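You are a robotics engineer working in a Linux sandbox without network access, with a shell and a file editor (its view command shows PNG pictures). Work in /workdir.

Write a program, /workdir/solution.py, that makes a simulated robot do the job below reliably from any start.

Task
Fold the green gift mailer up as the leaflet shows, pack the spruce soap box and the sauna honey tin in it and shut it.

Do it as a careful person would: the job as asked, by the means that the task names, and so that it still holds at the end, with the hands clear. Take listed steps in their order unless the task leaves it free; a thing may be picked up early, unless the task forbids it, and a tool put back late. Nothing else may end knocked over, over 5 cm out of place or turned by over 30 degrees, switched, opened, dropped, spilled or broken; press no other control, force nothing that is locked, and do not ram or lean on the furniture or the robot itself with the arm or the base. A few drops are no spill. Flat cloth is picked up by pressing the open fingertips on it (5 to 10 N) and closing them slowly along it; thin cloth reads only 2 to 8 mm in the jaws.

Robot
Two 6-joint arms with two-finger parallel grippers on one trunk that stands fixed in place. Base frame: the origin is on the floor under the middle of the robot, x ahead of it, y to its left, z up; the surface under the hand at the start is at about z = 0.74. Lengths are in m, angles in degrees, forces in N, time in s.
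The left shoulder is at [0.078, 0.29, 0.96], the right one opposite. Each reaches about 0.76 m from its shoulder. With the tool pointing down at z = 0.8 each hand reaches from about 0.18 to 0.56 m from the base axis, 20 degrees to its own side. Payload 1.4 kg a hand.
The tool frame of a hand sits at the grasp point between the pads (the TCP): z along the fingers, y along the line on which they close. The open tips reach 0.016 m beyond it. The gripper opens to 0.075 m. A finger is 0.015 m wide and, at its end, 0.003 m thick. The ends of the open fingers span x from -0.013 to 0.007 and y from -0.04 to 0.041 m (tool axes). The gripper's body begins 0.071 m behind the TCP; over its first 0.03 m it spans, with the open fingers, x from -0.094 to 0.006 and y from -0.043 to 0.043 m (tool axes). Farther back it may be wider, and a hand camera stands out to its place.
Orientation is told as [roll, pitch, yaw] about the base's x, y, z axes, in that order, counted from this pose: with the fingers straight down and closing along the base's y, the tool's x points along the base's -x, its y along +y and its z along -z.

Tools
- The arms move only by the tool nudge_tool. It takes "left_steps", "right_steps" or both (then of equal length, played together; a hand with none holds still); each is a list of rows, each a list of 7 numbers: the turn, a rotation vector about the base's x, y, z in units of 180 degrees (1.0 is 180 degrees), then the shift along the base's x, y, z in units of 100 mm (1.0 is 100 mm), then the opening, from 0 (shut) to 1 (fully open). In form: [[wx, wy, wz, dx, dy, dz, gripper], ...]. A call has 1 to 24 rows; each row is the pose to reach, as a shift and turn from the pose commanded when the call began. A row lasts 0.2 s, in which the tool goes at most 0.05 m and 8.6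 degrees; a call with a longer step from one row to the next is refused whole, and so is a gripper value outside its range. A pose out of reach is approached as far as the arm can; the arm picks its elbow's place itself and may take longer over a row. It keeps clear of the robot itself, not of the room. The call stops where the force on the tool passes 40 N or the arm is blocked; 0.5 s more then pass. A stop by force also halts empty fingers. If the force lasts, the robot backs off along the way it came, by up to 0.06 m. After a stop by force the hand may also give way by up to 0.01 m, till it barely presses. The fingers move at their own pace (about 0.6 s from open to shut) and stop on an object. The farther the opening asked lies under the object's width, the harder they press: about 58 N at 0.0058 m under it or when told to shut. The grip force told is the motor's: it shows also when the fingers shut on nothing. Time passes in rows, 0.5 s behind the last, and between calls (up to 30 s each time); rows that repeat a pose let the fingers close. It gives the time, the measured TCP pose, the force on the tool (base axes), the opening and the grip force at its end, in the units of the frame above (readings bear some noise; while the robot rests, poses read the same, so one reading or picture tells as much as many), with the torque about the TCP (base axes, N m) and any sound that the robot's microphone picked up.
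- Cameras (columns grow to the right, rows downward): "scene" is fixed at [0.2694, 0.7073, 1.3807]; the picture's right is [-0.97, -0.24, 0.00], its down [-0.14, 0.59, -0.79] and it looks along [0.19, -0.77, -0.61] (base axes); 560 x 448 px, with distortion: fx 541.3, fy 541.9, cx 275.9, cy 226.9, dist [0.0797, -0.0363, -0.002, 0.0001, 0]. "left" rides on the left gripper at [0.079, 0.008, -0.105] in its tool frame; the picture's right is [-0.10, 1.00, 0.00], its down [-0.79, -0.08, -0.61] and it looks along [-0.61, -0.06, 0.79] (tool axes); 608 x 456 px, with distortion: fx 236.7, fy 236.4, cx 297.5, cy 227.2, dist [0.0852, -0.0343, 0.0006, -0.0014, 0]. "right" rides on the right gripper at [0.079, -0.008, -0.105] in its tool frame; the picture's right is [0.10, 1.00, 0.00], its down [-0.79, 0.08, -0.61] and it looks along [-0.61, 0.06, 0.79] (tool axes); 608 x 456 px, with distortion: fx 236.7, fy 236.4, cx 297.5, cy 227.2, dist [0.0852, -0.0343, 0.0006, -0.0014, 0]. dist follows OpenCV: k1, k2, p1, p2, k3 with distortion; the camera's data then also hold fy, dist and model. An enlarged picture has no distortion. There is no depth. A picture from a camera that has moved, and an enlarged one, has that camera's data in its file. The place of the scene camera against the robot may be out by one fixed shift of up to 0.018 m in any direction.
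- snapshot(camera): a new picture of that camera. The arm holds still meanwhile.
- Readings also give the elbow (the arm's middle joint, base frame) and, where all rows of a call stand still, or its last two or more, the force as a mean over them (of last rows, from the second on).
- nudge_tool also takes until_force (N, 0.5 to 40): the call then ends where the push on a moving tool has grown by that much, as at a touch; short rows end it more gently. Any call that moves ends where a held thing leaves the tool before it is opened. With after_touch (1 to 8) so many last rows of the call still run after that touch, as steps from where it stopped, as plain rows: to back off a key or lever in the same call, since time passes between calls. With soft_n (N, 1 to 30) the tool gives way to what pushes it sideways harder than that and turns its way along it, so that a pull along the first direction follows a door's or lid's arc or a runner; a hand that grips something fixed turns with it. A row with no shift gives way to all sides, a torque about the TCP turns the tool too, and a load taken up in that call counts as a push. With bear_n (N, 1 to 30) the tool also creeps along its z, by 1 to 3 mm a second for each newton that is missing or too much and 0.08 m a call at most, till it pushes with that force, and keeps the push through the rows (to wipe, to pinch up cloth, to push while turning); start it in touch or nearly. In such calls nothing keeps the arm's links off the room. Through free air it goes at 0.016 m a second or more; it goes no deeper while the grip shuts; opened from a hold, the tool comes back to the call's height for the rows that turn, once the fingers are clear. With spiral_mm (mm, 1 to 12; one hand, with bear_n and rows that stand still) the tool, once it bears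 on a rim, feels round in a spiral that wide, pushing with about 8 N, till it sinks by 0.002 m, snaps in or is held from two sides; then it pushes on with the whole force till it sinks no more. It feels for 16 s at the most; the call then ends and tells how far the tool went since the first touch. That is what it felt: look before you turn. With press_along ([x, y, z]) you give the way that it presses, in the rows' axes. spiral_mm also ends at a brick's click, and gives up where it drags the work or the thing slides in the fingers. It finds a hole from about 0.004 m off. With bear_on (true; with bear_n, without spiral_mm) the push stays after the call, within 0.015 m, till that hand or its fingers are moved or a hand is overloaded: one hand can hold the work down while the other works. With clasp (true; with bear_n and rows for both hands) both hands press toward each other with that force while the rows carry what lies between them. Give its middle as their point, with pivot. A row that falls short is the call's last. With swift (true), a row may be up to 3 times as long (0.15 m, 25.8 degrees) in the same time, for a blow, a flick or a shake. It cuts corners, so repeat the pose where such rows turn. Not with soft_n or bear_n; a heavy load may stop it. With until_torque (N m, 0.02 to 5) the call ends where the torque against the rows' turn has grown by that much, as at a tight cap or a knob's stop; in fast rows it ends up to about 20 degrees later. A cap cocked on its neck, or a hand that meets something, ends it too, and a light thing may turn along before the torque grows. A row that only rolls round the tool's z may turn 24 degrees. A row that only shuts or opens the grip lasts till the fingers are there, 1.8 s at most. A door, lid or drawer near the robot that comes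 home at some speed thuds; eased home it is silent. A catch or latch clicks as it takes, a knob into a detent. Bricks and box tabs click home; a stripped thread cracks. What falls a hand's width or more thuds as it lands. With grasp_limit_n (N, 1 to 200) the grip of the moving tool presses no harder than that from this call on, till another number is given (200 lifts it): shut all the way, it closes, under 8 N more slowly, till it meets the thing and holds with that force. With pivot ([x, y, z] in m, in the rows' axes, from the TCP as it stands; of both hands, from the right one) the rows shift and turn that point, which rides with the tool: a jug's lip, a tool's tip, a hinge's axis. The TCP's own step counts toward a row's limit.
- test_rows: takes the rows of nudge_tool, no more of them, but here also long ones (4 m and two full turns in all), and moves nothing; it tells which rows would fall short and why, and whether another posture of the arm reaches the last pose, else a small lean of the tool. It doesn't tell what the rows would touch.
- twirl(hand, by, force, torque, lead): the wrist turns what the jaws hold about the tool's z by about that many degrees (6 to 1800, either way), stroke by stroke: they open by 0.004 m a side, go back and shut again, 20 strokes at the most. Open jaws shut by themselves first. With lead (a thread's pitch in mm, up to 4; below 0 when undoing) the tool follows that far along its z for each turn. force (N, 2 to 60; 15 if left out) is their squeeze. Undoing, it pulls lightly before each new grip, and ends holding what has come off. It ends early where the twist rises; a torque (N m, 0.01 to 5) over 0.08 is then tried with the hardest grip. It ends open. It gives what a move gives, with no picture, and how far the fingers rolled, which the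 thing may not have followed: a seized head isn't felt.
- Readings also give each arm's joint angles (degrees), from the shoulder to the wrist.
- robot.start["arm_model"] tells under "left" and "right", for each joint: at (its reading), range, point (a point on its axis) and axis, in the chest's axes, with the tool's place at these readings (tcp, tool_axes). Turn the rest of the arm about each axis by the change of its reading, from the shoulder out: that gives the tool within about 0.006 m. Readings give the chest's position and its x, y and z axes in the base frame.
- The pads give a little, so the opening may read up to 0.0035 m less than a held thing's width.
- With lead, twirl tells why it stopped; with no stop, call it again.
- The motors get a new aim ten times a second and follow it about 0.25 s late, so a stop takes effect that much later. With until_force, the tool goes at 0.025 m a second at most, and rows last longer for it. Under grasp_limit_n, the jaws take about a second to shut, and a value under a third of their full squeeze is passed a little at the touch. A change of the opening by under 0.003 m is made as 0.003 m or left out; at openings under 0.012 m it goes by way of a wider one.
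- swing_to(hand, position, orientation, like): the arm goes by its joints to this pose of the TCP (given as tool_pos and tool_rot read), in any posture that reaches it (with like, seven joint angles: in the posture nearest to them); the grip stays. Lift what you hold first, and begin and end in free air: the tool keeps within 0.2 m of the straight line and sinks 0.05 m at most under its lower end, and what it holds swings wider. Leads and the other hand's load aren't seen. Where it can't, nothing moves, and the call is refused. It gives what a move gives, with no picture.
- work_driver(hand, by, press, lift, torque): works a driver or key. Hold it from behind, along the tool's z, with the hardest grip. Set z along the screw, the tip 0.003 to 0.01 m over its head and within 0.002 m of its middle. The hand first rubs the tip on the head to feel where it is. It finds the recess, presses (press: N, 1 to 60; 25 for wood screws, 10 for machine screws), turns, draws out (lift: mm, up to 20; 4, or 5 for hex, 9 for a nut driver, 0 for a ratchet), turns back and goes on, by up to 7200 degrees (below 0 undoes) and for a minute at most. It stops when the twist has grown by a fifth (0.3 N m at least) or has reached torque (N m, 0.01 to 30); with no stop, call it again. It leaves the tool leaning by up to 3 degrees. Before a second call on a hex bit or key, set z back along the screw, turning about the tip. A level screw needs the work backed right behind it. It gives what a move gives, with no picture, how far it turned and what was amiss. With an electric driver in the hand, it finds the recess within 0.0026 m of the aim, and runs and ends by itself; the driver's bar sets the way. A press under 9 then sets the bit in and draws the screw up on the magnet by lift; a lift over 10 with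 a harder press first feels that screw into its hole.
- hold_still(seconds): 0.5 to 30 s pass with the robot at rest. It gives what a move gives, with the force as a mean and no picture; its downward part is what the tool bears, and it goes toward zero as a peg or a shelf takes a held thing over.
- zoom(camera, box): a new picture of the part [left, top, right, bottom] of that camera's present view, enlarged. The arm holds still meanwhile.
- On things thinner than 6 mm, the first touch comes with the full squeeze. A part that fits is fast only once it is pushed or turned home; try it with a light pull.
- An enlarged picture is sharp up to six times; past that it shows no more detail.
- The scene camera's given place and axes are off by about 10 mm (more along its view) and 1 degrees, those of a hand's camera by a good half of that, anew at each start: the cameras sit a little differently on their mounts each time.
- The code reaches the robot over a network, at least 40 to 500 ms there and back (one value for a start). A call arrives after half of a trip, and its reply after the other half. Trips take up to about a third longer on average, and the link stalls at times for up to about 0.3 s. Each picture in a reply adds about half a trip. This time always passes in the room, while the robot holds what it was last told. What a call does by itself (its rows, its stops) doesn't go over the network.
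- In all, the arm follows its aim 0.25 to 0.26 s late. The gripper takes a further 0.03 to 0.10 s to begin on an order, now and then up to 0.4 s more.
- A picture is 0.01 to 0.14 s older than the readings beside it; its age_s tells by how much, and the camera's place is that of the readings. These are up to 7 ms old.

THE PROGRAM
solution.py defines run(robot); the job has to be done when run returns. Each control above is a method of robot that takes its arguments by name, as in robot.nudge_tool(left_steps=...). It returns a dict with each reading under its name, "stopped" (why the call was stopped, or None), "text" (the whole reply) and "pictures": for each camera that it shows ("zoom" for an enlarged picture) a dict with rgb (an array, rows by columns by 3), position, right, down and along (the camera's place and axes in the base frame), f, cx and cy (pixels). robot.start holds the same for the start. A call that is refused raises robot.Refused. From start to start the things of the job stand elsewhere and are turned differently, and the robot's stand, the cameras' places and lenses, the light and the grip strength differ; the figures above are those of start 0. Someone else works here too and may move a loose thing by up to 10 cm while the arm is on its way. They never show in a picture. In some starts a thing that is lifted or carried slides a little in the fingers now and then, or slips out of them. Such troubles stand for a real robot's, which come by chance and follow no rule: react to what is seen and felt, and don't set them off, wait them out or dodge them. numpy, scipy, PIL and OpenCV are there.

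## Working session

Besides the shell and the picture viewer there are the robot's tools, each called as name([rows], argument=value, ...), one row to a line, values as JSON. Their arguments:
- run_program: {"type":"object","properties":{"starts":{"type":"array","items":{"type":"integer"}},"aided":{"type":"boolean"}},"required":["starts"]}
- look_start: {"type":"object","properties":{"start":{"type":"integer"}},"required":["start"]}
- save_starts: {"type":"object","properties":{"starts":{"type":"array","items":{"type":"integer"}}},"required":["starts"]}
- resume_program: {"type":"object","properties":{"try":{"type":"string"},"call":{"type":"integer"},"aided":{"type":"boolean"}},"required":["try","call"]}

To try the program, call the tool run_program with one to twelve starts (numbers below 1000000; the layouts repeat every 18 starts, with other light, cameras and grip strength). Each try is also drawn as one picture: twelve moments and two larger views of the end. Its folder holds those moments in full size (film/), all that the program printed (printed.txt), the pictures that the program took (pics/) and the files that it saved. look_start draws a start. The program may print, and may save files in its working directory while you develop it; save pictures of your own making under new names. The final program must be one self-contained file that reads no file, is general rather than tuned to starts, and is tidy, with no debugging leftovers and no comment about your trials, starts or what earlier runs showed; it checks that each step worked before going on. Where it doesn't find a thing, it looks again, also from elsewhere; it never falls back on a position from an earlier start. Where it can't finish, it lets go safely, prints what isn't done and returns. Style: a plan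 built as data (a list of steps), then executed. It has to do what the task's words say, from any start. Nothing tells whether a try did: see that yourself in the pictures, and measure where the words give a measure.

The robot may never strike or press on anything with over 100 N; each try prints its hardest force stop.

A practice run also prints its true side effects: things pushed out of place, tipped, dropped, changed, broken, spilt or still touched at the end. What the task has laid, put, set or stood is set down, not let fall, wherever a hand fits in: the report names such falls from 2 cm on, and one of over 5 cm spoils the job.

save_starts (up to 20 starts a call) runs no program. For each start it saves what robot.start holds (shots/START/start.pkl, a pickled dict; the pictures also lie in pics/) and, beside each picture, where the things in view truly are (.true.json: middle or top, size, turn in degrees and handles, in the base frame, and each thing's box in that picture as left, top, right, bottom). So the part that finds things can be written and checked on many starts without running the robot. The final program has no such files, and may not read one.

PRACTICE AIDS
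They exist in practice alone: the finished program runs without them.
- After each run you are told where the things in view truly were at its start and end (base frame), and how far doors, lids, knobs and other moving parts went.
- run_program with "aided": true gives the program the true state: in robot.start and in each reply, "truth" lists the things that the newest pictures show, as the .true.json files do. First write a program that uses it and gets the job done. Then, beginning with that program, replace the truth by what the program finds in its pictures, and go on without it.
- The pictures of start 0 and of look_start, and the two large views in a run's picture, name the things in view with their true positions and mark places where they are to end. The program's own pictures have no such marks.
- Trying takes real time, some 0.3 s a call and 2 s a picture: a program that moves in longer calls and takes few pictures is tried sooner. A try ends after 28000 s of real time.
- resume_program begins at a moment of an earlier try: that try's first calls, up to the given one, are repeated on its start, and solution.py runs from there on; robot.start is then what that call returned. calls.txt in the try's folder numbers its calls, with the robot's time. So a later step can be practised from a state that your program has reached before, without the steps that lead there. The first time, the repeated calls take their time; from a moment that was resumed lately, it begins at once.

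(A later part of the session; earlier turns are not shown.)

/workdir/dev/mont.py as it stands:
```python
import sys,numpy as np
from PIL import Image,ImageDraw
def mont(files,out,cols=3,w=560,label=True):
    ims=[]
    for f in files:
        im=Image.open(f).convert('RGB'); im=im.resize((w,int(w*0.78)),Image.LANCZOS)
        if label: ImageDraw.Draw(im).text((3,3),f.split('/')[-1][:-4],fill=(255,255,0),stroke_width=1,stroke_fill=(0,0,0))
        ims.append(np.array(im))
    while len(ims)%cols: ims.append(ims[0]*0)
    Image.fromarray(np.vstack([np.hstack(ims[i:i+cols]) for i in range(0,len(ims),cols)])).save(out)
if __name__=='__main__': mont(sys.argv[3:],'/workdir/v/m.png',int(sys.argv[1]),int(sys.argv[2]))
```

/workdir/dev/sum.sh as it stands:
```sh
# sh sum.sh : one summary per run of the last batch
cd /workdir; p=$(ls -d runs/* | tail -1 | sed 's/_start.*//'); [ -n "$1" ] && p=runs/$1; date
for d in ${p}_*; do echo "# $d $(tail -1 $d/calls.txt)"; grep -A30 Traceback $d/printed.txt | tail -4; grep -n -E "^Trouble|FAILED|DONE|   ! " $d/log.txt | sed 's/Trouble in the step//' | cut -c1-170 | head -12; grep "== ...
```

```bash
cd /workdir/dev; cat lg.sh; cat x0.py | head -120; sh sum.sh 076; ls ../runs/076_start0 | head -50
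```

```text
# sh lg.sh run from to : log lines
sed -n "$2,$3p" /workdir/runs/$1/log.txt | grep -v -E "${4:-(let_go|travel|withdraw|release|take_front).* \|$}" | sed -E 's/<[a-z_]+//; s/ \|$//; s/\/0\.[0-2]( |$)/ /' | cut -c1-200


import builtins,pickle,sys
from PIL import Image
np.set_printoptions(precision=1,suppress=True,linewidth=200)
def print(*a):
    with open('log.txt','a') as f: builtins.print(*a,file=f)
TN={'front wall':'front','back wall':'back','lid':'lid','tuck flap':'tuck'}
for _s in ('left','right'):
    for _a,_b in (('front ear','front ear'),('back ear','back ear'),('outer wall','outer'),('wall top','top'),('inner wall','inner'),('lid wing','wing')): TN[f'{_s} {_a}']=f'{_s} {_b}'
def ab(k): return 'S' if k=='base' else k[0].upper() if ' ' not in k else ''.join(w[0] for w in k.split())
def thing(r,n): return next((t for t in r.get('truth',[]) if t['name']==n),None)
def ff(a): return ','.join(f'{round(x):d}' for x in a)
class X(Job):
    def truth(s): return getattr(s,'tr',s.reading)
    def true_angles(s): return {TN[t['name'][18:]]:t['now'] for t in s.truth().get('truth',[]) if 'now' in t and t['name'][18:] in TN}
    def st(s):
        old=s.__dict__.setdefault('old',{}); o=''
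        for k,v in sorted(s.true_angles().items()):
            if abs(v-old.get(k,0))>1.9: old[k]=v; o+=f' {ab(k)}={v:.0f}'
        for n,k in (('green gift mailer','M'),('spruce soap box','SOAP'),('sauna honey tin','TIN'),('small order tray','TRAY')):
            m=thing(s.truth(),n)
            if m:
                v=np.r_[np.array(m['centre'])*1000-(0,0,741),(m['yaw']+90*(k=='M')+180)%360-180,m['tilt']]
                if np.abs(v-old.get(k,0)).max()>(2.5 if k=='M' else 6): old[k]=v; o+=f' {k}({ff(v)})'
        return o
    def who(s):
        f=sys._getframe(2); n=[]
        while f and f.f_code.co_name not in('attempt','run'):
            if f.f_code.co_name not in('move','go','must','carry','look'): n.append(f.f_code.co_name)
            f=f.f_back
        return '<'.join(n[:2])
    def play(s,rows,options):
        ok=super().play(rows,options); s.tr=s.reading
        with open('plays.pkl','ab') as f: pickle.dump((s.robot.n,dict(s.aim),{k:v for k,v in s.reading.items() if k not in('pictures','text')},options,set(s.adrift),list(rows[0][0])),f)
        if s.reading.get('heard'): print('   SOUND',s.reading['heard'])
        if not ok: print('   !',str(s.reading['stopped'])[:130],[str(v)[:130] for k,v in s.reading.items() if 'reach' in k])
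        return ok
    def move(s,paths,**k):
        ok=super().move(paths,**k)
        print(s.robot.n,s.who(),*[f"{NAME[h][0]} {ff(s.tip(h))} e{ff(s.tip(h)-s.pose[h].point)} F{ff(s.force(h))} g{s.width(h):.0f}/{s.grip(h):.1f}" for h in paths],'|'+s.st()); s.save()
        return ok
    def picture(s,hand):
        r=s.robot; s.tr=r.snapshot(camera=NAME[hand]); p=s.tr['pictures'][NAME[hand]]
        pickle.dump((hand,p,s.reading,s.tr.get('truth'),{k:getattr(s,k) for k in('state','doubt','rest','mount','mount_errors','angles')}),open(f'look{r.n:03d}.pkl','wb')); s.nl=r.n
        class R: snapshot=staticmethod(lambda camera:s.tr)
        s.robot=R
        try: return super().picture(hand)
        finally: s.robot=r
    def look(s,hand,loose=None,*a,**k):
        t=s.tool(hand)(TIP); ok=super().look(hand,loose,*a,**k); o=s.st()
        if s.truth().get('truth') and s.who()[:6] not in('survey','pack'): s.scene()
        T=s.true_angles(); print(f'{s.nl}  look {NAME[hand][0]} {s.share:.2f} d{ff(s.tool(hand)(TIP)-t)} W{ff(s.state[22:])}',*[f"{ab(n)}={s.angles[n]:.0f}/{T.get(n,np.nan):.0f}" for n in loose or {}],'|'+o+s.st())
        return ok
    def look_for(s,th,*a,**k):
        p=super().look_for(th,*a,**k); t=thing(s.truth(),th.name)
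        print(f'{s.nl}  find',th.name[:6],p and ff([*p.t[:2],p.yaw]),t and ff([*np.array(t['centre'][:2])*1000,t['yaw']]),'|'+s.st()); return p
    def scene(s):
        s.tr=s.robot.snapshot(camera='scene'); s.sc=s.tr['pictures']['scene']; Image.fromarray(s.sc['rgb']).save(f's{s.robot.n:03d}.jpg'); return s.sc
    def shot(s,name,at=(0,0,30),size=450):
        c=s.sc if hasattr(s,'sc') else s.scene(); d=s.work(at)/1000-c['position']; z=d@c['along']; u=c['cx']+c['f']*(d@c['right'])/z; v=c['cy']+c['f']*(d@c['down'])/z
        w=min(280,c['f']*size/2000/z); h=w*0.8; u=np.clip(u,w,560-w); v=np.clip(v,h,448-h)
        s.tr=s.robot.zoom(camera='scene',box=[int(u-w),int(v-h),int(u+w),int(v+h)]); Image.fromarray(s.tr['pictures']['zoom']['rgb']).save(name+'.png')
    def let_go(s):
        s.shot(f't{s.robot.n:03d}'); super().let_go(); s.shot(f't{s.robot.n:03d}')
    def save(s):
        d={k:v for k,v in s.__dict__.items() if k not in('robot','tr','sc','view')}|{'reading':{k:v for k,v in s.reading.items() if k not in('pictures','text')},'seen_at':{t.name:p for t,p in s.seen_at.items()}}
        with open('states.pkl','ab') as f: pickle.dump((s.robot.n,d),f)
    def ckpt(s,k):
        s.save()
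        print(f'== ckpt {k} call {s.robot.n} t={s.reading["clock"]} {PLAN[k][0]} |',*[f'{ab(k)}={v:.0f}' for k,v in sorted(s.old.items()) if k in PANELS],ff(s.old.get('M',())))
class Count:
    def __init__(s,r,n=0): s.r=r; s.n=n; s.start=r.start; s.Refused=r.Refused
    def __getattr__(s,k):
        def f(**a): s.n+=1; return getattr(s.r,k)(**a)
        return f
class _P(pickle.Pickler):
    def reducer_override(s,o):
        if type(o).__name__ in('Frame','Pose','View'): return dict,([('__c',type(o).__name__),*o.__dict__.items()],)
        return NotImplemented
pickle.dump=lambda o,f:_P(f).dump(o)
def revive(o):
    if isinstance(o,dict):
        d={k:revive(v) for k,v in o.items() if k!='__c'}
        if '__c' not in o: return d
        x=object.__new__(globals()[o['__c']]); x.__dict__=d; return x
    return type(o)(map(revive,o)) if isinstance(o,(list,tuple)) else o
LAST=99; CK=None
def run(robot):
    if CK:
        import base64; b=object.__new__(X); b.__dict__=revive(pickle.loads(base64.b64decode(CK[2]))); b.robot=Count(robot,CK[1]); b.seen_at={t:b.seen_at.get(t.name) for t in(SOAP,TIN)}
    else: b=X(Count(robot))
    for k in range(int(CK[0])+1 if CK else 0,min(len(PLAN),LAST+1)):
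        if not attempt(b,*PLAN[k]): print('FAILED',k,PLAN[k][0]); return
        if PLAN[k][1] is Job.choose_bench: print('bench',ff([*b.bench.t[:2],b.bench.yaw]),'tray',b.tray and ff([*b.tray.t[:2],b.tray.yaw]))
        else: b.ckpt(k)
    b.shot('end'); print('DONE')
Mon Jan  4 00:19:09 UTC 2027
# runs/076_start0 554 773.3 s zoom
14: "fold the right wing of the lid": the right wing stands out.
32: "fold the right wing of the lid": the right wing stands out.
98: "shut the lid": the lid has not stayed shut.
122: "shut the lid": the lid has not stayed shut.
146: "shut the lid": the lid has not stayed shut.
151:FAILED 21 shut the lid
== ckpt 20 call 480 t=667.3 fold the tuck flap | B=89 F=90 lbe=90 lfe=90 li=97 lo=90 lt=83 lw=94 L=-1 rbe=89 rfe=88 ri=101 ro=90 rt=80 rw=97 T=44 415,-102,0,-7,0
calls.txt
film
film.png
log.txt
look385.pkl
look391.pkl
look398.pkl
look407.pkl
look413.pkl
look420.pkl
look429.pkl
look435.pkl
look442.pkl
look448.pkl
look454.pkl
look461.pkl
look464.pkl
look479.pkl
look493.pkl
look502.pkl
look520.pkl
look529.pkl
look547.pkl
pics
plays.pkl
printed.txt
s386.jpg
s392.jpg
s399.jpg
s408.jpg
s414.jpg
s421.jpg
s430.jpg
s436.jpg
s443.jpg
s449.jpg
s455.jpg
s462.jpg
s465.jpg
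s480.jpg
s494.jpg
s503.jpg
s521.jpg
s530.jpg
s548.jpg
solution.py
states.pkl
t399.png
t404.png
t421.png
```

```bash
cd /workdir/dev; sh lg.sh 076_start0 1 100
```

```text
385  look l 0.97 d5,6,2 W403,-101,-8 B=88/89
389 hold_front l -57,35,31 e-2,3,-4 F-3,1,24 g2/58.3
391  look r 0.99 d3,2,1 W402,-102,-9 L=-2/-1
393 fold_wing r 83,-107,110 e1,1,-2 F4,-1,-1 g14 
394 fold_wing r 52,-60,111 e17,-6,-1 F0,-9,2 g37 | L=10 rw=17 T=-4
395 fold_wing r 66,-51,112 e13,-5,0 F-1,-11,3 g0/5.8 | L=7 rw=20 M(413,-98,1,-4,0) SOAP(416,-127,12,177,0)
396 fold_wing r 41,-94,112 e12,1,0 F-1,2,1 g43 | rw=24 M(407,-102,1,-8,0) SOAP(408,-131,12,173,0)
397 withdraw r 38,-144,145 e10,-1,-2 F2,0,-2 g43 | L=2 rw=17
398  look r 0.72 d0,-5,0 W401,-98,-8 rw=39/17 L=4/2
Trouble in the step "fold the right wing of the lid": the right wing stands out.
404 withdraw l -56,94,101 e-1,1,-1 F1,-1,-1 g40 | T=-0
407  look l 1.10 d-1,3,-2 W402,-100,-7 B=90/91
411 hold_front l -58,36,30 e-3,4,-5 F-2,3,26 g2/58.4
413  look r 0.98 d3,2,0 W402,-100,-8 L=4/1
415 fold_wing r 83,-107,111 e1,0,-1 F4,-1,-1 g14 
416 fold_wing r 38,-55,111 e4,0,-1 F-4,-1,1 g38/0.8 | L=-3 rw=135
417 fold_wing r 56,-49,108 e3,-3,-4 F2,-4,4 g6/31.8 | L=0 rw=172
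418 fold_wing r 32,-95,111 e3,0,-1 F-3,2,-1 g43 | rw=93
420  look r 0.81 d-1,0,-2 W404,-100,-8 rw=42/93 L=-2/-1
Trouble in the step "fold the right wing of the lid": the right wing stands out.
429  look l 1.18 d4,1,1 W404,-99,-6 B=91/90
433 hold_front l -58,36,30 e-3,4,-5 F-2,4,25 g2/57.9
435  look r 0.98 d3,-1,2 W403,-98,-6 L=-3/-1
437 fold_wing r 83,-108,110 e1,-1,-2 F4,-1,-2 g14 
438 fold_wing r 40,-53,114 e6,2,2 F-3,-1,2 g37/0.3 | L=-2 rw=148
439 fold_wing r 55,-46,110 e2,0,-2 F0,-1,2 g7/12.3 | L=-0 rw=172
440 fold_wing r 32,-95,111 e3,0,-1 F-3,1,1 g43 | rw=97
442  look r 0.83 d-2,3,-2 W405,-100,-6 rw=87/97 L=-4/-2
== ckpt 18 call 443 t=611.3 fold the right wing of the lid | B=90 F=92 lbe=90 lfe=90 li=100 lo=90 lt=80 L=-0 rbe=89 rfe=88 ri=101 ro=90 rt=80 rw=97 T=-0 407,-102,1,-8,0
448  look r 1.04 d2,-1,2 W404,-100,-7 B=91/89
451 take_front r -51,-33,32 e4,-1,-3 F0,-1,2 g2/58.1 | F=90 M(412,-102,1,-7,0)
452 hold_front r -52,-35,29 e3,-3,-3 F-1,-3,28 g2/58.2
454  look l 0.90 d-3,-1,5 W406,-99,-7 L=-3/nan
456 fold_wing l 78,109,112 e-4,1,0 F-5,1,1 g15 
457 fold_wing l 33,59,111 e-1,5,-1 F-6,4,0 g38 | lw=126 L=-2
458 fold_wing l 53,50,110 e0,4,-2 F-5,3,0 g6/13.3 | lw=172 L=1
459 fold_wing l 26,97,110 e-2,2,-2 F-1,0,-2 g44 | lw=94
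461  look l 0.62 d-1,1,-3 W407,-100,-7 lw=87/94 L=-2/-0
== ckpt 19 call 462 t=638.7 fold the left wing of the lid | B=90 F=90 lbe=90 lfe=90 li=100 lo=90 lt=80 lw=94 L=1 rbe=89 rfe=88 ri=101 ro=90 rt=80 rw=97 T=-0 412,-102,1,-7,0
464  look l 0.74 d0,0,0 W407,-101,-7 L=-1/nan
466 settle l -18,86,73 e-3,2,1 F-4,2,0 g0/44.1
467 settle l -15,85,71 e-2,2,0 F-4,1,1 g0/44.4
468 pin l -15,85,66 e-2,2,0 F0,0,1 g0/44.4
469 pin l -16,85,61 e-3,2,-3 F0,1,18 g0/44.1
470 release r -48,-30,34 e7,2,2 F-3,0,1 g40 | li=97 lt=83
473 bend_tuck r 59,11,189 e3,-1,-1 F-4,-2,-2 g43 
474 bend_tuck r 58,11,189 e2,-1,-1 F-5,-4,0 g2/14.5
475 bend_tuck r 65,9,168 e4,-3,0 F-2,0,4 g2/14.1 | B=87 L=-12 T=93
476 bend_tuck r 47,13,181 e4,1,-1 F0,0,-2 g20 | B=89 L=-1 T=44 M(415,-102,0,-7,0) SOAP(416,-131,11,174,0) TIN(417,-64,11,154,0)
477 bend_tuck r 47,13,181 e3,1,-2 F0,1,-2 g42 
479  look r 0.90 d-3,4,-1 W409,-104,-8 L=-3/-1 T=46/44
== ckpt 20 call 480 t=667.3 fold the tuck flap | B=89 F=90 lbe=90 lfe=90 li=97 lo=90 lt=83 lw=94 L=-1 rbe=89 rfe=88 ri=101 ro=90 rt=80 rw=97 T=44 415,-102,0,-7,0
481 shut r 49,19,199 e5,-1,-2 F4,2,1 g42 | lt=85
482 shut r -44,15,78 e-2,-5,-5 F-5,-1,6 g42/1.2 | li=94 L=63 T=97 M(421,-102,0,-4,0)
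483 shut r -44,16,66 e4,-4,0 F-8,-2,9 g42/2.3 | lt=88 L=71 T=91 M(426,-102,0,-3,0) SOAP(427,-130,11,178,0) TIN(425,-63,11,158,0)
484 shut r -56,19,67 e0,-1,-4 F0,1,-1 g42 | T=77
485 shut r -64,19,67 e0,-1,-5 F1,0,-1 g42/0.3 | B=91 T=65
486 shut r -67,17,53 e-1,-3,-5 F-1,0,4 g42/0.5 | L=80 T=55
487 shut r -66,17,41 e0,-3,-3 F-9,-5,16 g42/2.2 | L=86 T=52
488 shut r -65,16,37 e1,-4,-3 F-14,-8,26 g42/2.5
489 withdraw r -103,-14,99 e5,0,0 F2,2,-2 g42 | li=92 L=49
493  look r 0.96 d-29,-4,1 W421,-98,-2 L=54/49
Trouble in the step "shut the lid": the lid has not stayed shut.
```

```bash
cd /workdir/dev; ls ../runs/076_start0/pics | tr '\n' ' '; ls ../runs/076_start0/t*.png; sed -n 1,213p src/a_geo.py
```

```text
429_left.json 429_left.png 431_left.json 431_left.png 432_scene.json 432_scene.png 437_right.json 437_right.png 438_scene.json 438_scene.png 444_right.json 444_right.png 445_scene.json 445_scene.png 446_zoom.json 446_zoom.png 451_zoom.json 451_zoom.png 453_left.json 453_left.png 454_scene.json 454_scene.png 459_right.json 459_right.png 460_scene.json 460_scene.png 466_right.json 466_right.png 467_scene.json 467_scene.png 468_zoom.json 468_zoom.png 473_zoom.json 473_zoom.png 475_left.json 475_left.png 476_scene.json 476_scene.png 481_right.json 481_right.png 482_scene.json 482_scene.png 488_right.json 488_right.png 489_scene.json 489_scene.png 494_right.json 494_right.png 495_scene.json 495_scene.png 500_left.json 500_left.png 501_scene.json 501_scene.png 507_left.json 507_left.png 508_scene.json 508_scene.png 510_left.json 510_left.png 511_scene.json 511_scene.png 525_right.json 525_right.png 526_scene.json 526_scene.png 539_right.json 539_right.png 540_scene.json 540_scene.png 541_zoom.json 541_zoom.png 546_zoom.json 546_zoom.png 548_left.json 548_left.png 549_scene.json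 549_scene.png 566_right.json 566_right.png 567_scene.json 567_scene.png 568_zoom.json 568_zoom.png 573_zoom.json 573_zoom.png 575_left.json 575_left.png 576_scene.json 576_scene.png 593_right.json 593_right.png 594_scene.json 594_scene.png 595_zoom.json 595_zoom.png 600_zoom.json 600_zoom.png ../runs/076_start0/t399.png
../runs/076_start0/t404.png
../runs/076_start0/t421.png
../runs/076_start0/t426.png
../runs/076_start0/t494.png
../runs/076_start0/t499.png
../runs/076_start0/t521.png
../runs/076_start0/t526.png
../runs/076_start0/t548.png
../runs/076_start0/t553.png
import re

import cv2
import numpy as np
from scipy.optimize import least_squares
from scipy.spatial.transform import Rotation

# Lengths are in mm, angles in degrees and forces in N. The mailer's own axes are
# U (from the front wall to the lid), V (to its left) and UP, from the middle of its base.
U, V, UP = np.eye(3)
LEFT, RIGHT = 1, -1
NAME = {LEFT: 'left', RIGHT: 'right'}
TABLE = 740.0
BACKWARD, OUTWARD, FRONTWARD = 0, 90, 180


def vec(*a):
    return np.array(a, float)


def unit(v):
    return np.asarray(v, float) / np.linalg.norm(v)


def sin(a):
    return np.sin(np.radians(a))


def cos(a):
    return np.cos(np.radians(a))


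def heading(a):
    return vec(cos(a), sin(a), 0)


def turn(axis, angle=1.0):
    """Rotation matrix about an axis."""
    return cv2.Rodrigues(np.radians(np.asarray(axis, float) * angle))[0]


def turn_of(R):
    """Rotation vector of a matrix, in degrees."""
    return Rotation.from_matrix(R).as_rotvec(degrees=True)


def attitude(camera, *leans):
    """Tool axes: fingers down and the camera toward a heading, then leant by (heading, angle) pairs."""
    x = heading(camera)
    R = np.column_stack([x, np.cross(-UP, x), -UP])
    for toward, angle in leans:
        R = turn(heading(toward + 90), angle) @ R
    return R


def leaning(hand, camera, *leans):
    """The same with the headings of the left hand, which are mirrored for the right one."""
    return attitude(hand * camera, *[(hand * toward, angle) for toward, angle in leans])


class Frame:
    """A rigid placement."""

    def __init__(self, R=np.eye(3), t=np.zeros(3)):
        self.R, self.t = np.asarray(R, float), np.asarray(t, float)

    def __call__(self, p):
        return np.asarray(p, float) @ self.R.T + self.t

    def __matmul__(self, other):
        return Frame(self.R @ other.R, self(other.t))

    @property
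    def inv(self):
        return Frame(self.R.T, -self.R.T @ self.t)

    @property
    def yaw(self):
        return np.degrees(np.arctan2(self.R[1, 0], self.R[0, 0]))


def on_table(x, y, yaw, z=TABLE):
    return Frame(turn(UP, yaw), vec(x, y, z))


# ---------------------------------------------------------------- the arms
SHOULDER = {LEFT: vec(60, 300, 960), RIGHT: vec(60, -300, 960)}
UPPER_ARM, FOREARM, WRIST, TOOL, TOOL_SIDE, ELBOW_ZERO = 264.0, 252.2, 73.9, 166.4, 43.7, 13.76
JOINT_LOW, JOINT_HIGH = vec(-148, -88, 25, -88, 2, -118), vec(173, 118, 175, 88, 178, 118)
SAG = vec(0, 0.1, 0.06, 0.7, 1.9, 0.8)                      # degrees per N m that the readings miss
DRAG = vec(0.05, 0.22, 0.17, 0.7, 0.62, 0.85)               # degrees by which friction holds a joint back
GIVE = SAG + np.degrees(1 / vec(280, 300, 250, 35, 13, 8))  # degrees per N m in all


def joints(hand, tool):
    """Joint angles that give a tool frame, or None."""
    x, _, z = tool.R.T
    w = tool.t - TOOL * z - TOOL_SIDE * x - SHOULDER[hand]
    swing = np.degrees(np.arctan2(w[1], w[0]))
    out, across = heading(swing), heading(swing + 90)
    pitch = np.degrees(np.arctan2(z @ out, z[2])) % 360
    r, h = np.hypot(w[0], w[1]) - 20 - WRIST * sin(pitch), w[2] - WRIST * cos(pitch)
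    c = (r * r + h * h - UPPER_ARM ** 2 - FOREARM ** 2) / (2 * UPPER_ARM * FOREARM)
    if abs(c) > 1:
        return None
    bend = np.degrees(np.arccos(c))
    q2 = np.degrees(np.arctan2(r, h) - np.arctan2(FOREARM * sin(bend), UPPER_ARM + FOREARM * c))
    x0 = out * cos(pitch) - UP * sin(pitch)
    roll = np.degrees(np.arctan2(x @ np.cross(z, x0), x @ x0))
    side = np.degrees(np.arcsin(np.clip(z @ across, -1, 1)))
    return vec(-hand * swing, q2, bend + ELBOW_ZERO, pitch - q2 - bend - ELBOW_ZERO, 90 + hand * side, -hand * roll)


def arm_at(hand, q):
    """Tool frame, and a point on and the axis of each joint."""
    out, across = heading(-hand * q[0]), heading(90 - hand * q[0])

    def way(a):
        return out * sin(a) + UP * cos(a)

    pitch, side = q[1] + q[2] + q[3], hand * (q[4] - 90)
    p2 = SHOULDER[hand] + 20 * out
    p3 = p2 + UPPER_ARM * way(q[1])
    p4 = p3 + FOREARM * way(q[1] + q[2] - ELBOW_ZERO)
    w = p4 + WRIST * way(pitch)
    z, x0 = way(pitch) * cos(side) + across * sin(side), way(pitch + 90)
    x = x0 * cos(q[5]) - hand * np.cross(z, x0) * sin(q[5])
    tool = Frame(np.column_stack([x, np.cross(z, x), z]), w + TOOL * z + TOOL_SIDE * x)
    points = np.array([SHOULDER[hand], p2, p3, p4, w, w])
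    return tool, points, np.array([-hand * UP, across, across, across, -hand * x0, -hand * z])


def ease(hand, tool):
    """How far a tool frame keeps the joints from their limits, and the hand from the robot's body."""
    q = joints(hand, tool)
    corners = tool([(x, y, z) for x, w, z in ((-94, 50, -85), (6, 60, -70), (102, 22, -116)) for y in (-w, w)])
    stand = np.linalg.norm(np.maximum(corners[:, ::2] - (134, 844), 0), axis=1).min() - 36
    shoulder = np.linalg.norm((corners - SHOULDER[hand])[:, :2], axis=1).min() - 45
    return -99.0 if q is None else min((q - JOINT_LOW).min(), (JOINT_HIGH - q).min(), min(stand, shoulder) / 1.5)


def loaded(hand, tool, at, force):
    """The command that makes the soft arm push with a force at a point while the tool stays where it is."""
    q = joints(hand, tool)
    if q is None:
        return tool
    _, points, axes = arm_at(hand, q)
    return arm_at(hand, q + GIVE * (np.cross(axes, at - points) @ force) / 1000)[0]


# ---------------------------------------------------------------- the mailer
CARD = 3.0
LID_HINGE = vec(54, 20, 62.2)


def blank():
    """Panels of the flat blank: name -> (parent, point on the crease, way from the crease, outline).
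    The base and the back wall have no parent: either may rise from the table at the crease between them."""
    def box(u0, u1, v):
        return [(u0, -v), (u1, -v), (u1, v), (u0, v)]

    corner = [(252 + 20 * sin(a), 52.5 + 20 * cos(a)) for a in (0, 22.5, 45, 67.5, 90)]
    tuck = [(219, 72.5), *corner, *[(u, -v) for u, v in corner[::-1]], (219, -72.5)]
    notch = [(-114 + 10 * sin(a), 10 * cos(a)) for a in range(0, 181, 45)]
    panels = {'base': (None, (54, 0), -U, box(-54, 54, 88)),
              'front': ('base', (-54, 0), -U, [(-114, -85), (-54, -85), (-54, 85), (-114, 85), *notch]),
              'back': (None, (54, 0), U, box(54, 114.7, 85)),
              'lid': ('back', (114.7, 0), U, box(114.7, 219, 77.5)),
              'tuck': ('lid', (219, 0), U, tuck)}
    ear = [(112, 85), (110.5, 109), (97, 135), (61.5, 135), (57, 130), (56, 85)]
    wing = [(116, 77.5), (118, 90), (124, 101), (134, 111), (146, 121), (159, 130), (192, 130), (210, 77.5)]
    inner = [(48, 156), (48, 214.5), (36, 214.5), (36, 218.5), (19, 218.5), (19, 214.5)]
    for s, side in NAME.items():
        for name, parent, v, outline in (
                ('front ear', 'front', 85, [(-u, v) for u, v in ear]), ('back ear', 'back', 85, ear),
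                ('wing', 'lid', 77.5, wing),
                ('outer', 'base', 88.2, [(-54.5, 88.2), (54.5, 88.2), (54.5, 149.3), (-54.5, 149.3)]),
                ('top', side + ' outer', 149.3, [(-50.5, 149.3), (50.5, 149.3), (50.5, 156), (-50.5, 156)]),
                ('inner', side + ' top', 156, inner + [(-u, v) for u, v in inner[::-1]])):
            panels[f'{side} {name}'] = (parent, (0, s * v), s * V, [(u, s * v) for u, v in outline])
    return panels


PANELS = blank()


def folded(angles):
    """Where each panel has gone from its place in the flat blank, for these crease angles."""
    frames = {}
    for name, (parent, point, way, _) in PANELS.items():
        R, p = turn(np.cross(way, UP), angles.get(name, 0.0)), vec(*point, CARD / 2)
        frames[name] = frames.get(parent, Frame()) @ Frame(R, p - R @ p)
    return frames


def outlines(angles):
    """The panels' outlines at these crease angles."""
    return [frame(np.pad(PANELS[name][3], ((0, 0), (0, 1)))) for name, frame in folded(angles).items()]


def polar(hinge, way, angle, radius, behind=0.0):
    """The point at a radius on a flap that lay along way from its hinge and has turned up by an angle."""
    return np.asarray(hinge, float) + radius * (way * cos(angle) + UP * sin(angle)) - behind * onward(way, angle)


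def onward(way, angle):
    """The direction in which that flap turns on."""
    return UP * cos(angle) - way * sin(angle)


def on_tuck(lid, tuck, radius, behind=0.0):
    """The point at a radius on the tuck flap of the erected box, at these crease angles."""
    return polar(polar(LID_HINGE, U, 90 + lid, 104.3), U, 90 + lid + tuck, radius, behind)
```

```bash
cd /workdir/dev; cat src/b_rig.py src/d_track.py
```

```text
# ---------------------------------------------------------------- moving
class Trouble(Exception):
    """A step did not go as it should."""


class Pose:
    """A fingertip at a point, with tool axes R. With finger (a direction) it is the pad on that side,
    else the middle between the pads; push is the force that it is to bring to bear."""

    def __init__(self, point, R, opening=0.0, finger=None, push=None, corner=0.0):
        self.point, self.R, self.opening, self.finger = np.asarray(point, float), R, opening, finger
        self.push, self.corner = push, corner

    def but(self, shift=(0, 0, 0), **changes):
        other = Pose(self.point + shift, self.R, self.opening, self.finger, self.push, self.corner)
        other.__dict__.update(changes)
        return other

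    def moved(self, frame):
        return self.but(point=frame(self.point), R=frame.R @ self.R)

    @property
    def tip(self):
        side = 0 if self.finger is None else np.sign(self.R[:, 1] @ self.finger)
        return vec(self.corner, side * self.opening / 2, 16)

    @property
    def tool(self):
        return Frame(self.R, self.point - self.R @ self.tip)


class Arms:
    """Moves the hands through poses that are given in the axes of self.work."""

    def __init__(self, robot):
        self.robot, self.reading = robot, robot.start
        self.work = Frame()
        self.aim = {h: self.read(h) for h in NAME}
        self.opening = {h: min(75.0, self.width(h)) for h in NAME}
        self.pose, self.adrift, self.clicks = {}, set(), 0
        self.lead = {h: np.zeros(6) for h in NAME}

    def read(self, hand):
        R = Rotation.from_euler('xyz', self.reading[NAME[hand] + '_tool_rot'], degrees=True).as_matrix()
        return Frame(R @ np.diag([-1.0, 1, -1]), 1000 * np.array(self.reading[NAME[hand] + '_tool_pos']))

    def width(self, hand):
        return 1000 * self.reading[NAME[hand] + '_grip_width']

    def grip(self, hand):
        return self.reading[NAME[hand] + '_grip_force']

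    def force(self, hand):
        return self.work.R.T @ self.reading[NAME[hand] + '_ft_force']

    def as_read(self, hand, tool):
        return tool

    def as_true(self, hand, tool):
        return tool

    def tool(self, hand):
        """Where the tool is, in the work's axes."""
        return self.work.inv @ self.as_true(hand, self.read(hand))

    def tip(self, hand):
        return self.tool(hand)(self.pose[hand].tip)

    def command(self, hand, pose, before):
        """What to ask of the arm, coming from the command before, so that it gets to a pose."""
        tool = self.as_read(hand, self.work @ pose.tool)
        if pose.push is not None:
            tool = loaded(hand, tool, tool(pose.tip), self.work.R @ pose.push)
        q, q_before = joints(hand, tool), joints(hand, before)
        if q is None or q_before is None:
            return tool
        self.lead[hand] = np.clip(2 * self.lead[hand] + q - q_before, -DRAG, DRAG)
        return arm_at(hand, q + self.lead[hand])[0]

    def move(self, paths, step=40.0, swing=8.0, carrying=False, **options):
        """Plays {hand: poses} together; tells whether they were played to their end. Card that slides out
        of the jaws stops a call too: unless the hand is carrying, the rest is then played on."""
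        count = max(map(len, paths.values()))
        goals = {}
        for hand, poses in paths.items():
            goals[hand], before = [], self.aim[hand]
            for pose in poses:
                before = self.command(hand, pose, before)
                goals[hand].append((before, pose.opening))
            goals[hand] += goals[hand][-1:] * (count - len(poses))
            self.pose[hand] = poses[-1]
        held = {hand: [(self.aim[hand], self.opening[hand])] * count for hand in NAME}
        done = stops = 0
        while done < count:
            rows = self.rows({hand: path[done:] for hand, path in goals.items()}, step, swing)[:24]
            if self.play(rows, options):
                done += sum(ends for _, ends in rows)
                continue
            stops += 1
            slid = re.search(r'row (\d+).*held thing', self.reading['stopped'] or '')
            if carrying or not slid or stops > 4:
                return False
            done += sum(ends for _, ends in rows[:int(slid[1]) - 1])
            goals = {**held, **goals}
        return True

    def rows(self, goals, step, swing):
        """Short rows from the present commands through goals, each with whether it ends at one."""
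        rows, now = [], {hand: (self.aim[hand], self.opening[hand]) for hand in goals}
        for goal in (dict(zip(goals, at_once)) for at_once in zip(*goals.values())):
            legs = {h: (goal[h][0].t - now[h][0].t, turn_of(goal[h][0].R @ now[h][0].R.T)) for h in goal}
            count = max(1, *(int(np.ceil(max(np.linalg.norm(d) / step, np.linalg.norm(w) / swing)))
                             for d, w in legs.values()))
            for k in np.arange(1, count + 1) / count:
                rows.append(({h: (Frame(turn(w, k) @ now[h][0].R, now[h][0].t + k * d),
                                  now[h][1] + k * (goal[h][1] - now[h][1])) for h, (d, w) in legs.items()}, k == 1))
            now = goal
        return rows

    def play(self, rows, options):
        steps = {NAME[h] + '_steps': [[*map(float, turn_of(row[h][0].R @ self.aim[h].R.T) / 180),
                                       *map(float, (row[h][0].t - self.aim[h].t) / 100),
                                       float(np.clip(row[h][1] / 75, 0, 1))] for row, _ in rows]
                 for h in rows[0][0]}
        self.reading = self.robot.nudge_tool(**steps, **options)
        for hand, (tool, opening) in rows[-1][0].items():
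            self.aim[hand], self.opening[hand] = tool, opening
        self.clicks += str(self.reading.get('heard')).count('click')
        short = any('reach' in key for key in self.reading)
        for hand in NAME if self.reading['stopped'] else rows[0][0] if short else ():
            self.aim[hand] = self.read(hand)
            self.adrift.add(hand)
        return not (self.reading['stopped'] or short)

    def go(self, hand, *poses, **options):
        return self.move({hand: list(poses)}, **options)

    def here(self, hand):
        tool = self.work.inv @ self.as_true(hand, self.aim[hand])
        return Pose(tool(vec(0, 0, 16)), tool.R, self.opening[hand])

    def travel(self, hand, pose, height):
        """Up to a height, across, and down to a pose."""
        way = [p.but(UP * max(0, height - p.point[2]), push=None) for p in (self.here(hand), pose)]
        if hand in self.adrift and self.go(hand, *way):
            self.aim[hand] = arm_at(hand, joints(hand, self.read(hand)) + self.lead[hand])[0]
            self.adrift.discard(hand)
            way = []
        return self.go(hand, *way, pose)


# ---------------------------------------------------------------- knowing where the hands and the mailer are
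ARM_DOUBT = vec(1, 1.8, 1.8, 2.5, 2, 4, 0.5, 0.5, 0.8, 0.8, 1.5)     # joint zeros, tool tilt, tool shift
LOOK_DOUBT = vec(1.6, 1.6, 1.3, 0.35, 0.35, 0.3)                     # what these leave unexplained
ARM_PART = {LEFT: slice(0, 11), RIGHT: slice(11, 22)}
MAILER_PART = slice(22, 25)
TIP = vec(0, 0, 16)


def sag(hand, q):
    tool, points, axes = arm_at(hand, q)
    masses = ((0.8, tool((-30, 0, -100)), 6), (0.5, points[4], 4), (1.0, points[2:4].mean(0), 3),
              (1.2, points[1:3].mean(0), 2))
    return SAG * sum(-9.81e-3 * m * np.cross(axes, c - points)[:, 2] * (np.arange(6) < n) for m, c, n in masses)


def nudged(tool, by):
    """A tool frame shifted, and turned about its tip."""
    R = turn(by[3:]) @ tool.R
    return Frame(R, tool(TIP) + by[:3] - R @ TIP)


def true_tool(hand, q, errors, rest):
    """Where the tool is at the joint angles q (with their sag), given the arm's errors."""
    return nudged(arm_at(hand, q + errors[:6])[0] @ Frame(turn(vec(*errors[6:8], 0)), errors[8:]), rest)


class Tracker(Arms):
    """Arms that learn their own errors, the mailer's place and its creases from the hands' pictures."""

    def __init__(self, robot):
        super().__init__(robot)
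        self.state = np.zeros(25)
        self.doubt = np.diag(np.r_[ARM_DOUBT, ARM_DOUBT, 0, 0, 0] ** 2)
        self.rest = {h: np.zeros(6) for h in NAME}
        self.mount = {h: self.read(h).inv @ View(robot.start['pictures'][NAME[h]]).camera for h in NAME}
        self.mount_errors = {h: [] for h in NAME}
        self.angles, self.view, self.share = dict.fromkeys(PANELS, 0.0), None, 0.0

    def as_true(self, hand, tool):
        q = joints(hand, tool)
        if q is None:
            return tool
        return true_tool(hand, q + sag(hand, q), self.state[ARM_PART[hand]], self.rest[hand])

    def as_read(self, hand, tool):
        errors = self.state[ARM_PART[hand]]
        q = joints(hand, nudged(tool, -self.rest[hand]) @ Frame(turn(vec(*errors[6:8], 0)), errors[8:]).inv)
        return tool if q is None else arm_at(hand, q - errors[:6] - sag(hand, q))[0]

    def picture(self, hand):
        """A new view from a hand, with the joint angles at which it was taken."""
        view = View(self.robot.snapshot(camera=NAME[hand])['pictures'][NAME[hand]])
        view.hand = hand
        view.q = joints(hand, view.camera @ self.mount[hand].inv)
        if view.q is None:
            raise Trouble(f'the {NAME[hand]} arm is stretched too far to tell where it looks')
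        view.q = view.q + sag(hand, view.q)
        if self.width(hand) > 55:
            error = mount_error(view, self.mount[hand], self.width(hand))
            self.mount_errors[hand] += [] if error is None else [error]
        return view

    def eye(self, view, state=None, rest=None):
        """Where the camera of a view truly was."""
        hand, errors = view.hand, self.mount_errors[view.hand]
        mount = remounted(self.mount[hand], np.median(errors, 0)) if errors else self.mount[hand]
        state, rest = self.state if state is None else state, self.rest[hand] if rest is None else rest
        return true_tool(hand, view.q, state[ARM_PART[hand]], rest) @ mount

    def fit(self, view, place, angles, loose, moved):
        """Fits the mailer's rim in a view, beginning at a place and crease angles. loose tells how unsure
        the angles are and moved how unsure the place is. Gives the share of the rim that fits, and the result."""
        prior = np.r_[self.state[:22], place, np.zeros(6), [angles.get(name, 0.0) for name in loose]]
        doubt = np.diag(np.r_[np.zeros(22), moved, moved, moved / 2, LOOK_DOUBT, list(loose.values())] ** 2)
        doubt[:25, :25] += self.doubt
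        root = np.linalg.inv(np.linalg.cholesky(doubt))

        def unpack(x):
            return self.eye(view, x, x[25:31]).inv @ on_table(*x[MAILER_PART]), {**angles, **dict(zip(loose, x[31:]))}

        used = np.r_[ARM_PART[view.hand], 22:len(prior)]
        x, information = prior.copy(), root.T @ root
        for reach in (28, 20, 14, 9, 6, 4, 3):
            seen, now = unpack(x)
            points, owners, pixels, normals, tried = match_rim(view, seen, now, reach)
            if len(points) < 25:
                return 0.0, None
            shape = placed(points, owners, now)

            def misses(seen, shape):
                return np.sum((view.project(seen(shape)) - pixels) * normals, 1)

            base, slopes = misses(seen, shape), np.zeros((len(points), len(x)))
            for k in used:
                other, bent = unpack(x + 0.05 * (np.arange(len(x)) == k))
                slopes[:, k] = (misses(other, placed(points, owners, bent) if k > 30 else shape) - base) / 0.05
            change = np.zeros(len(x))
            for _ in range(6):
                weights = 1 / (1 + ((base + slopes @ change) / (reach / 4)) ** 2) / max(1.5, reach / 2) ** 2
                information = root.T @ root + slopes.T @ (slopes * weights[:, None])
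                change = np.linalg.solve(information, root.T @ root @ (prior - x) - slopes.T @ (weights * base))
            x += change
        share = np.sum(np.abs(base + slopes @ change) < 1.5) / max(tried, 40)
        return share, (x, np.linalg.inv(information), unpack(x)[1])

    def accept(self, view, result):
        x, doubt, self.angles = result
        self.state, self.doubt, self.rest[view.hand] = x[:25], doubt[:25, :25], x[25:31]
        self.work = on_table(*x[MAILER_PART])

    def search(self, view, seeds, angles):
        """The place at which the mailer covers the green of a view best."""
        eye, shape = self.eye(view).inv, outlines(angles)

        def climb(place, steps):
            best = view.cover(eye @ on_table(*place), shape)
            for step in steps:
                for _ in range(6):
                    tries = [place + way * step * vec(1, 1, 0.4) for way in np.vstack([np.eye(3), -np.eye(3)])]
                    scores = [view.cover(eye @ on_table(*p), shape) for p in tries]
                    if max(scores) <= best:
                        break
                    best, place = max(scores), tries[int(np.argmax(scores))]
            return best, tuple(place)

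        rough = sorted((climb(np.asarray(seed, float), (40, 20)) for seed in seeds), reverse=True)
        return np.array(max(climb(np.array(place), (10, 5, 2.5)) for _, place in rough[:3])[1])

    def look(self, hand, loose=None, moved=3.0, guesses=()):
        """Takes a picture and brings the mailer's place up to date, and the angles of the loose creases (each
        with how unsure it is), beginning at the guess that suits the picture best. Tells whether it was found."""
        self.view = view = self.picture(hand)
        place, loose = self.state[MAILER_PART], loose or {}
        angles = max(({**self.angles, **guess} for guess in [*guesses, {}]),
                     key=lambda angles: view.cover(self.eye(view).inv @ self.work, outlines(angles)))
        share, result = self.fit(view, place, angles, loose, moved) if moved < 50 else (0.0, None)
        if share < 0.7:
            turns = range(-30, 31, 30) if moved < 150 else range(-180, 180, 30)
            seeds = [place + (dx, dy, a) for dx, dy in ((0, 0), (70, 0), (-70, 0), (0, 70), (0, -70)) for a in turns]
            again = self.fit(view, self.search(view, seeds, angles), angles, loose, 25.0)
            share, result = again if again[0] > max(share + 0.1, 0.65) else (share, result)
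        elif np.abs((result[0][MAILER_PART] - place) * (1, 1, 2)).max() > 3 * max(moved, 2):
            again = self.fit(view, result[0][MAILER_PART], angles, loose, 25.0)
            share, result = again if again[0] > share - 0.03 else (share, result)
        self.share = share
        if share > 0.5:
            self.accept(view, result)
        return share > 0.5

    def shift_work(self, frame):
        """Takes note that the hands are moving the mailer to a place."""
        self.work, self.state[MAILER_PART] = frame, (*frame.t[:2], frame.yaw)
        self.doubt[MAILER_PART, MAILER_PART] += np.diag([10.0, 10, 5]) ** 2
```

```bash
cd /workdir/dev; R=../runs/076_start0; python3 mont.py 3 600 $R/pics/437_right.png $R/pics/444_right.png $R/pics/466_right.png $R/t399.png $R/t421.png $R/t494.png
```

```text
(no output)
```

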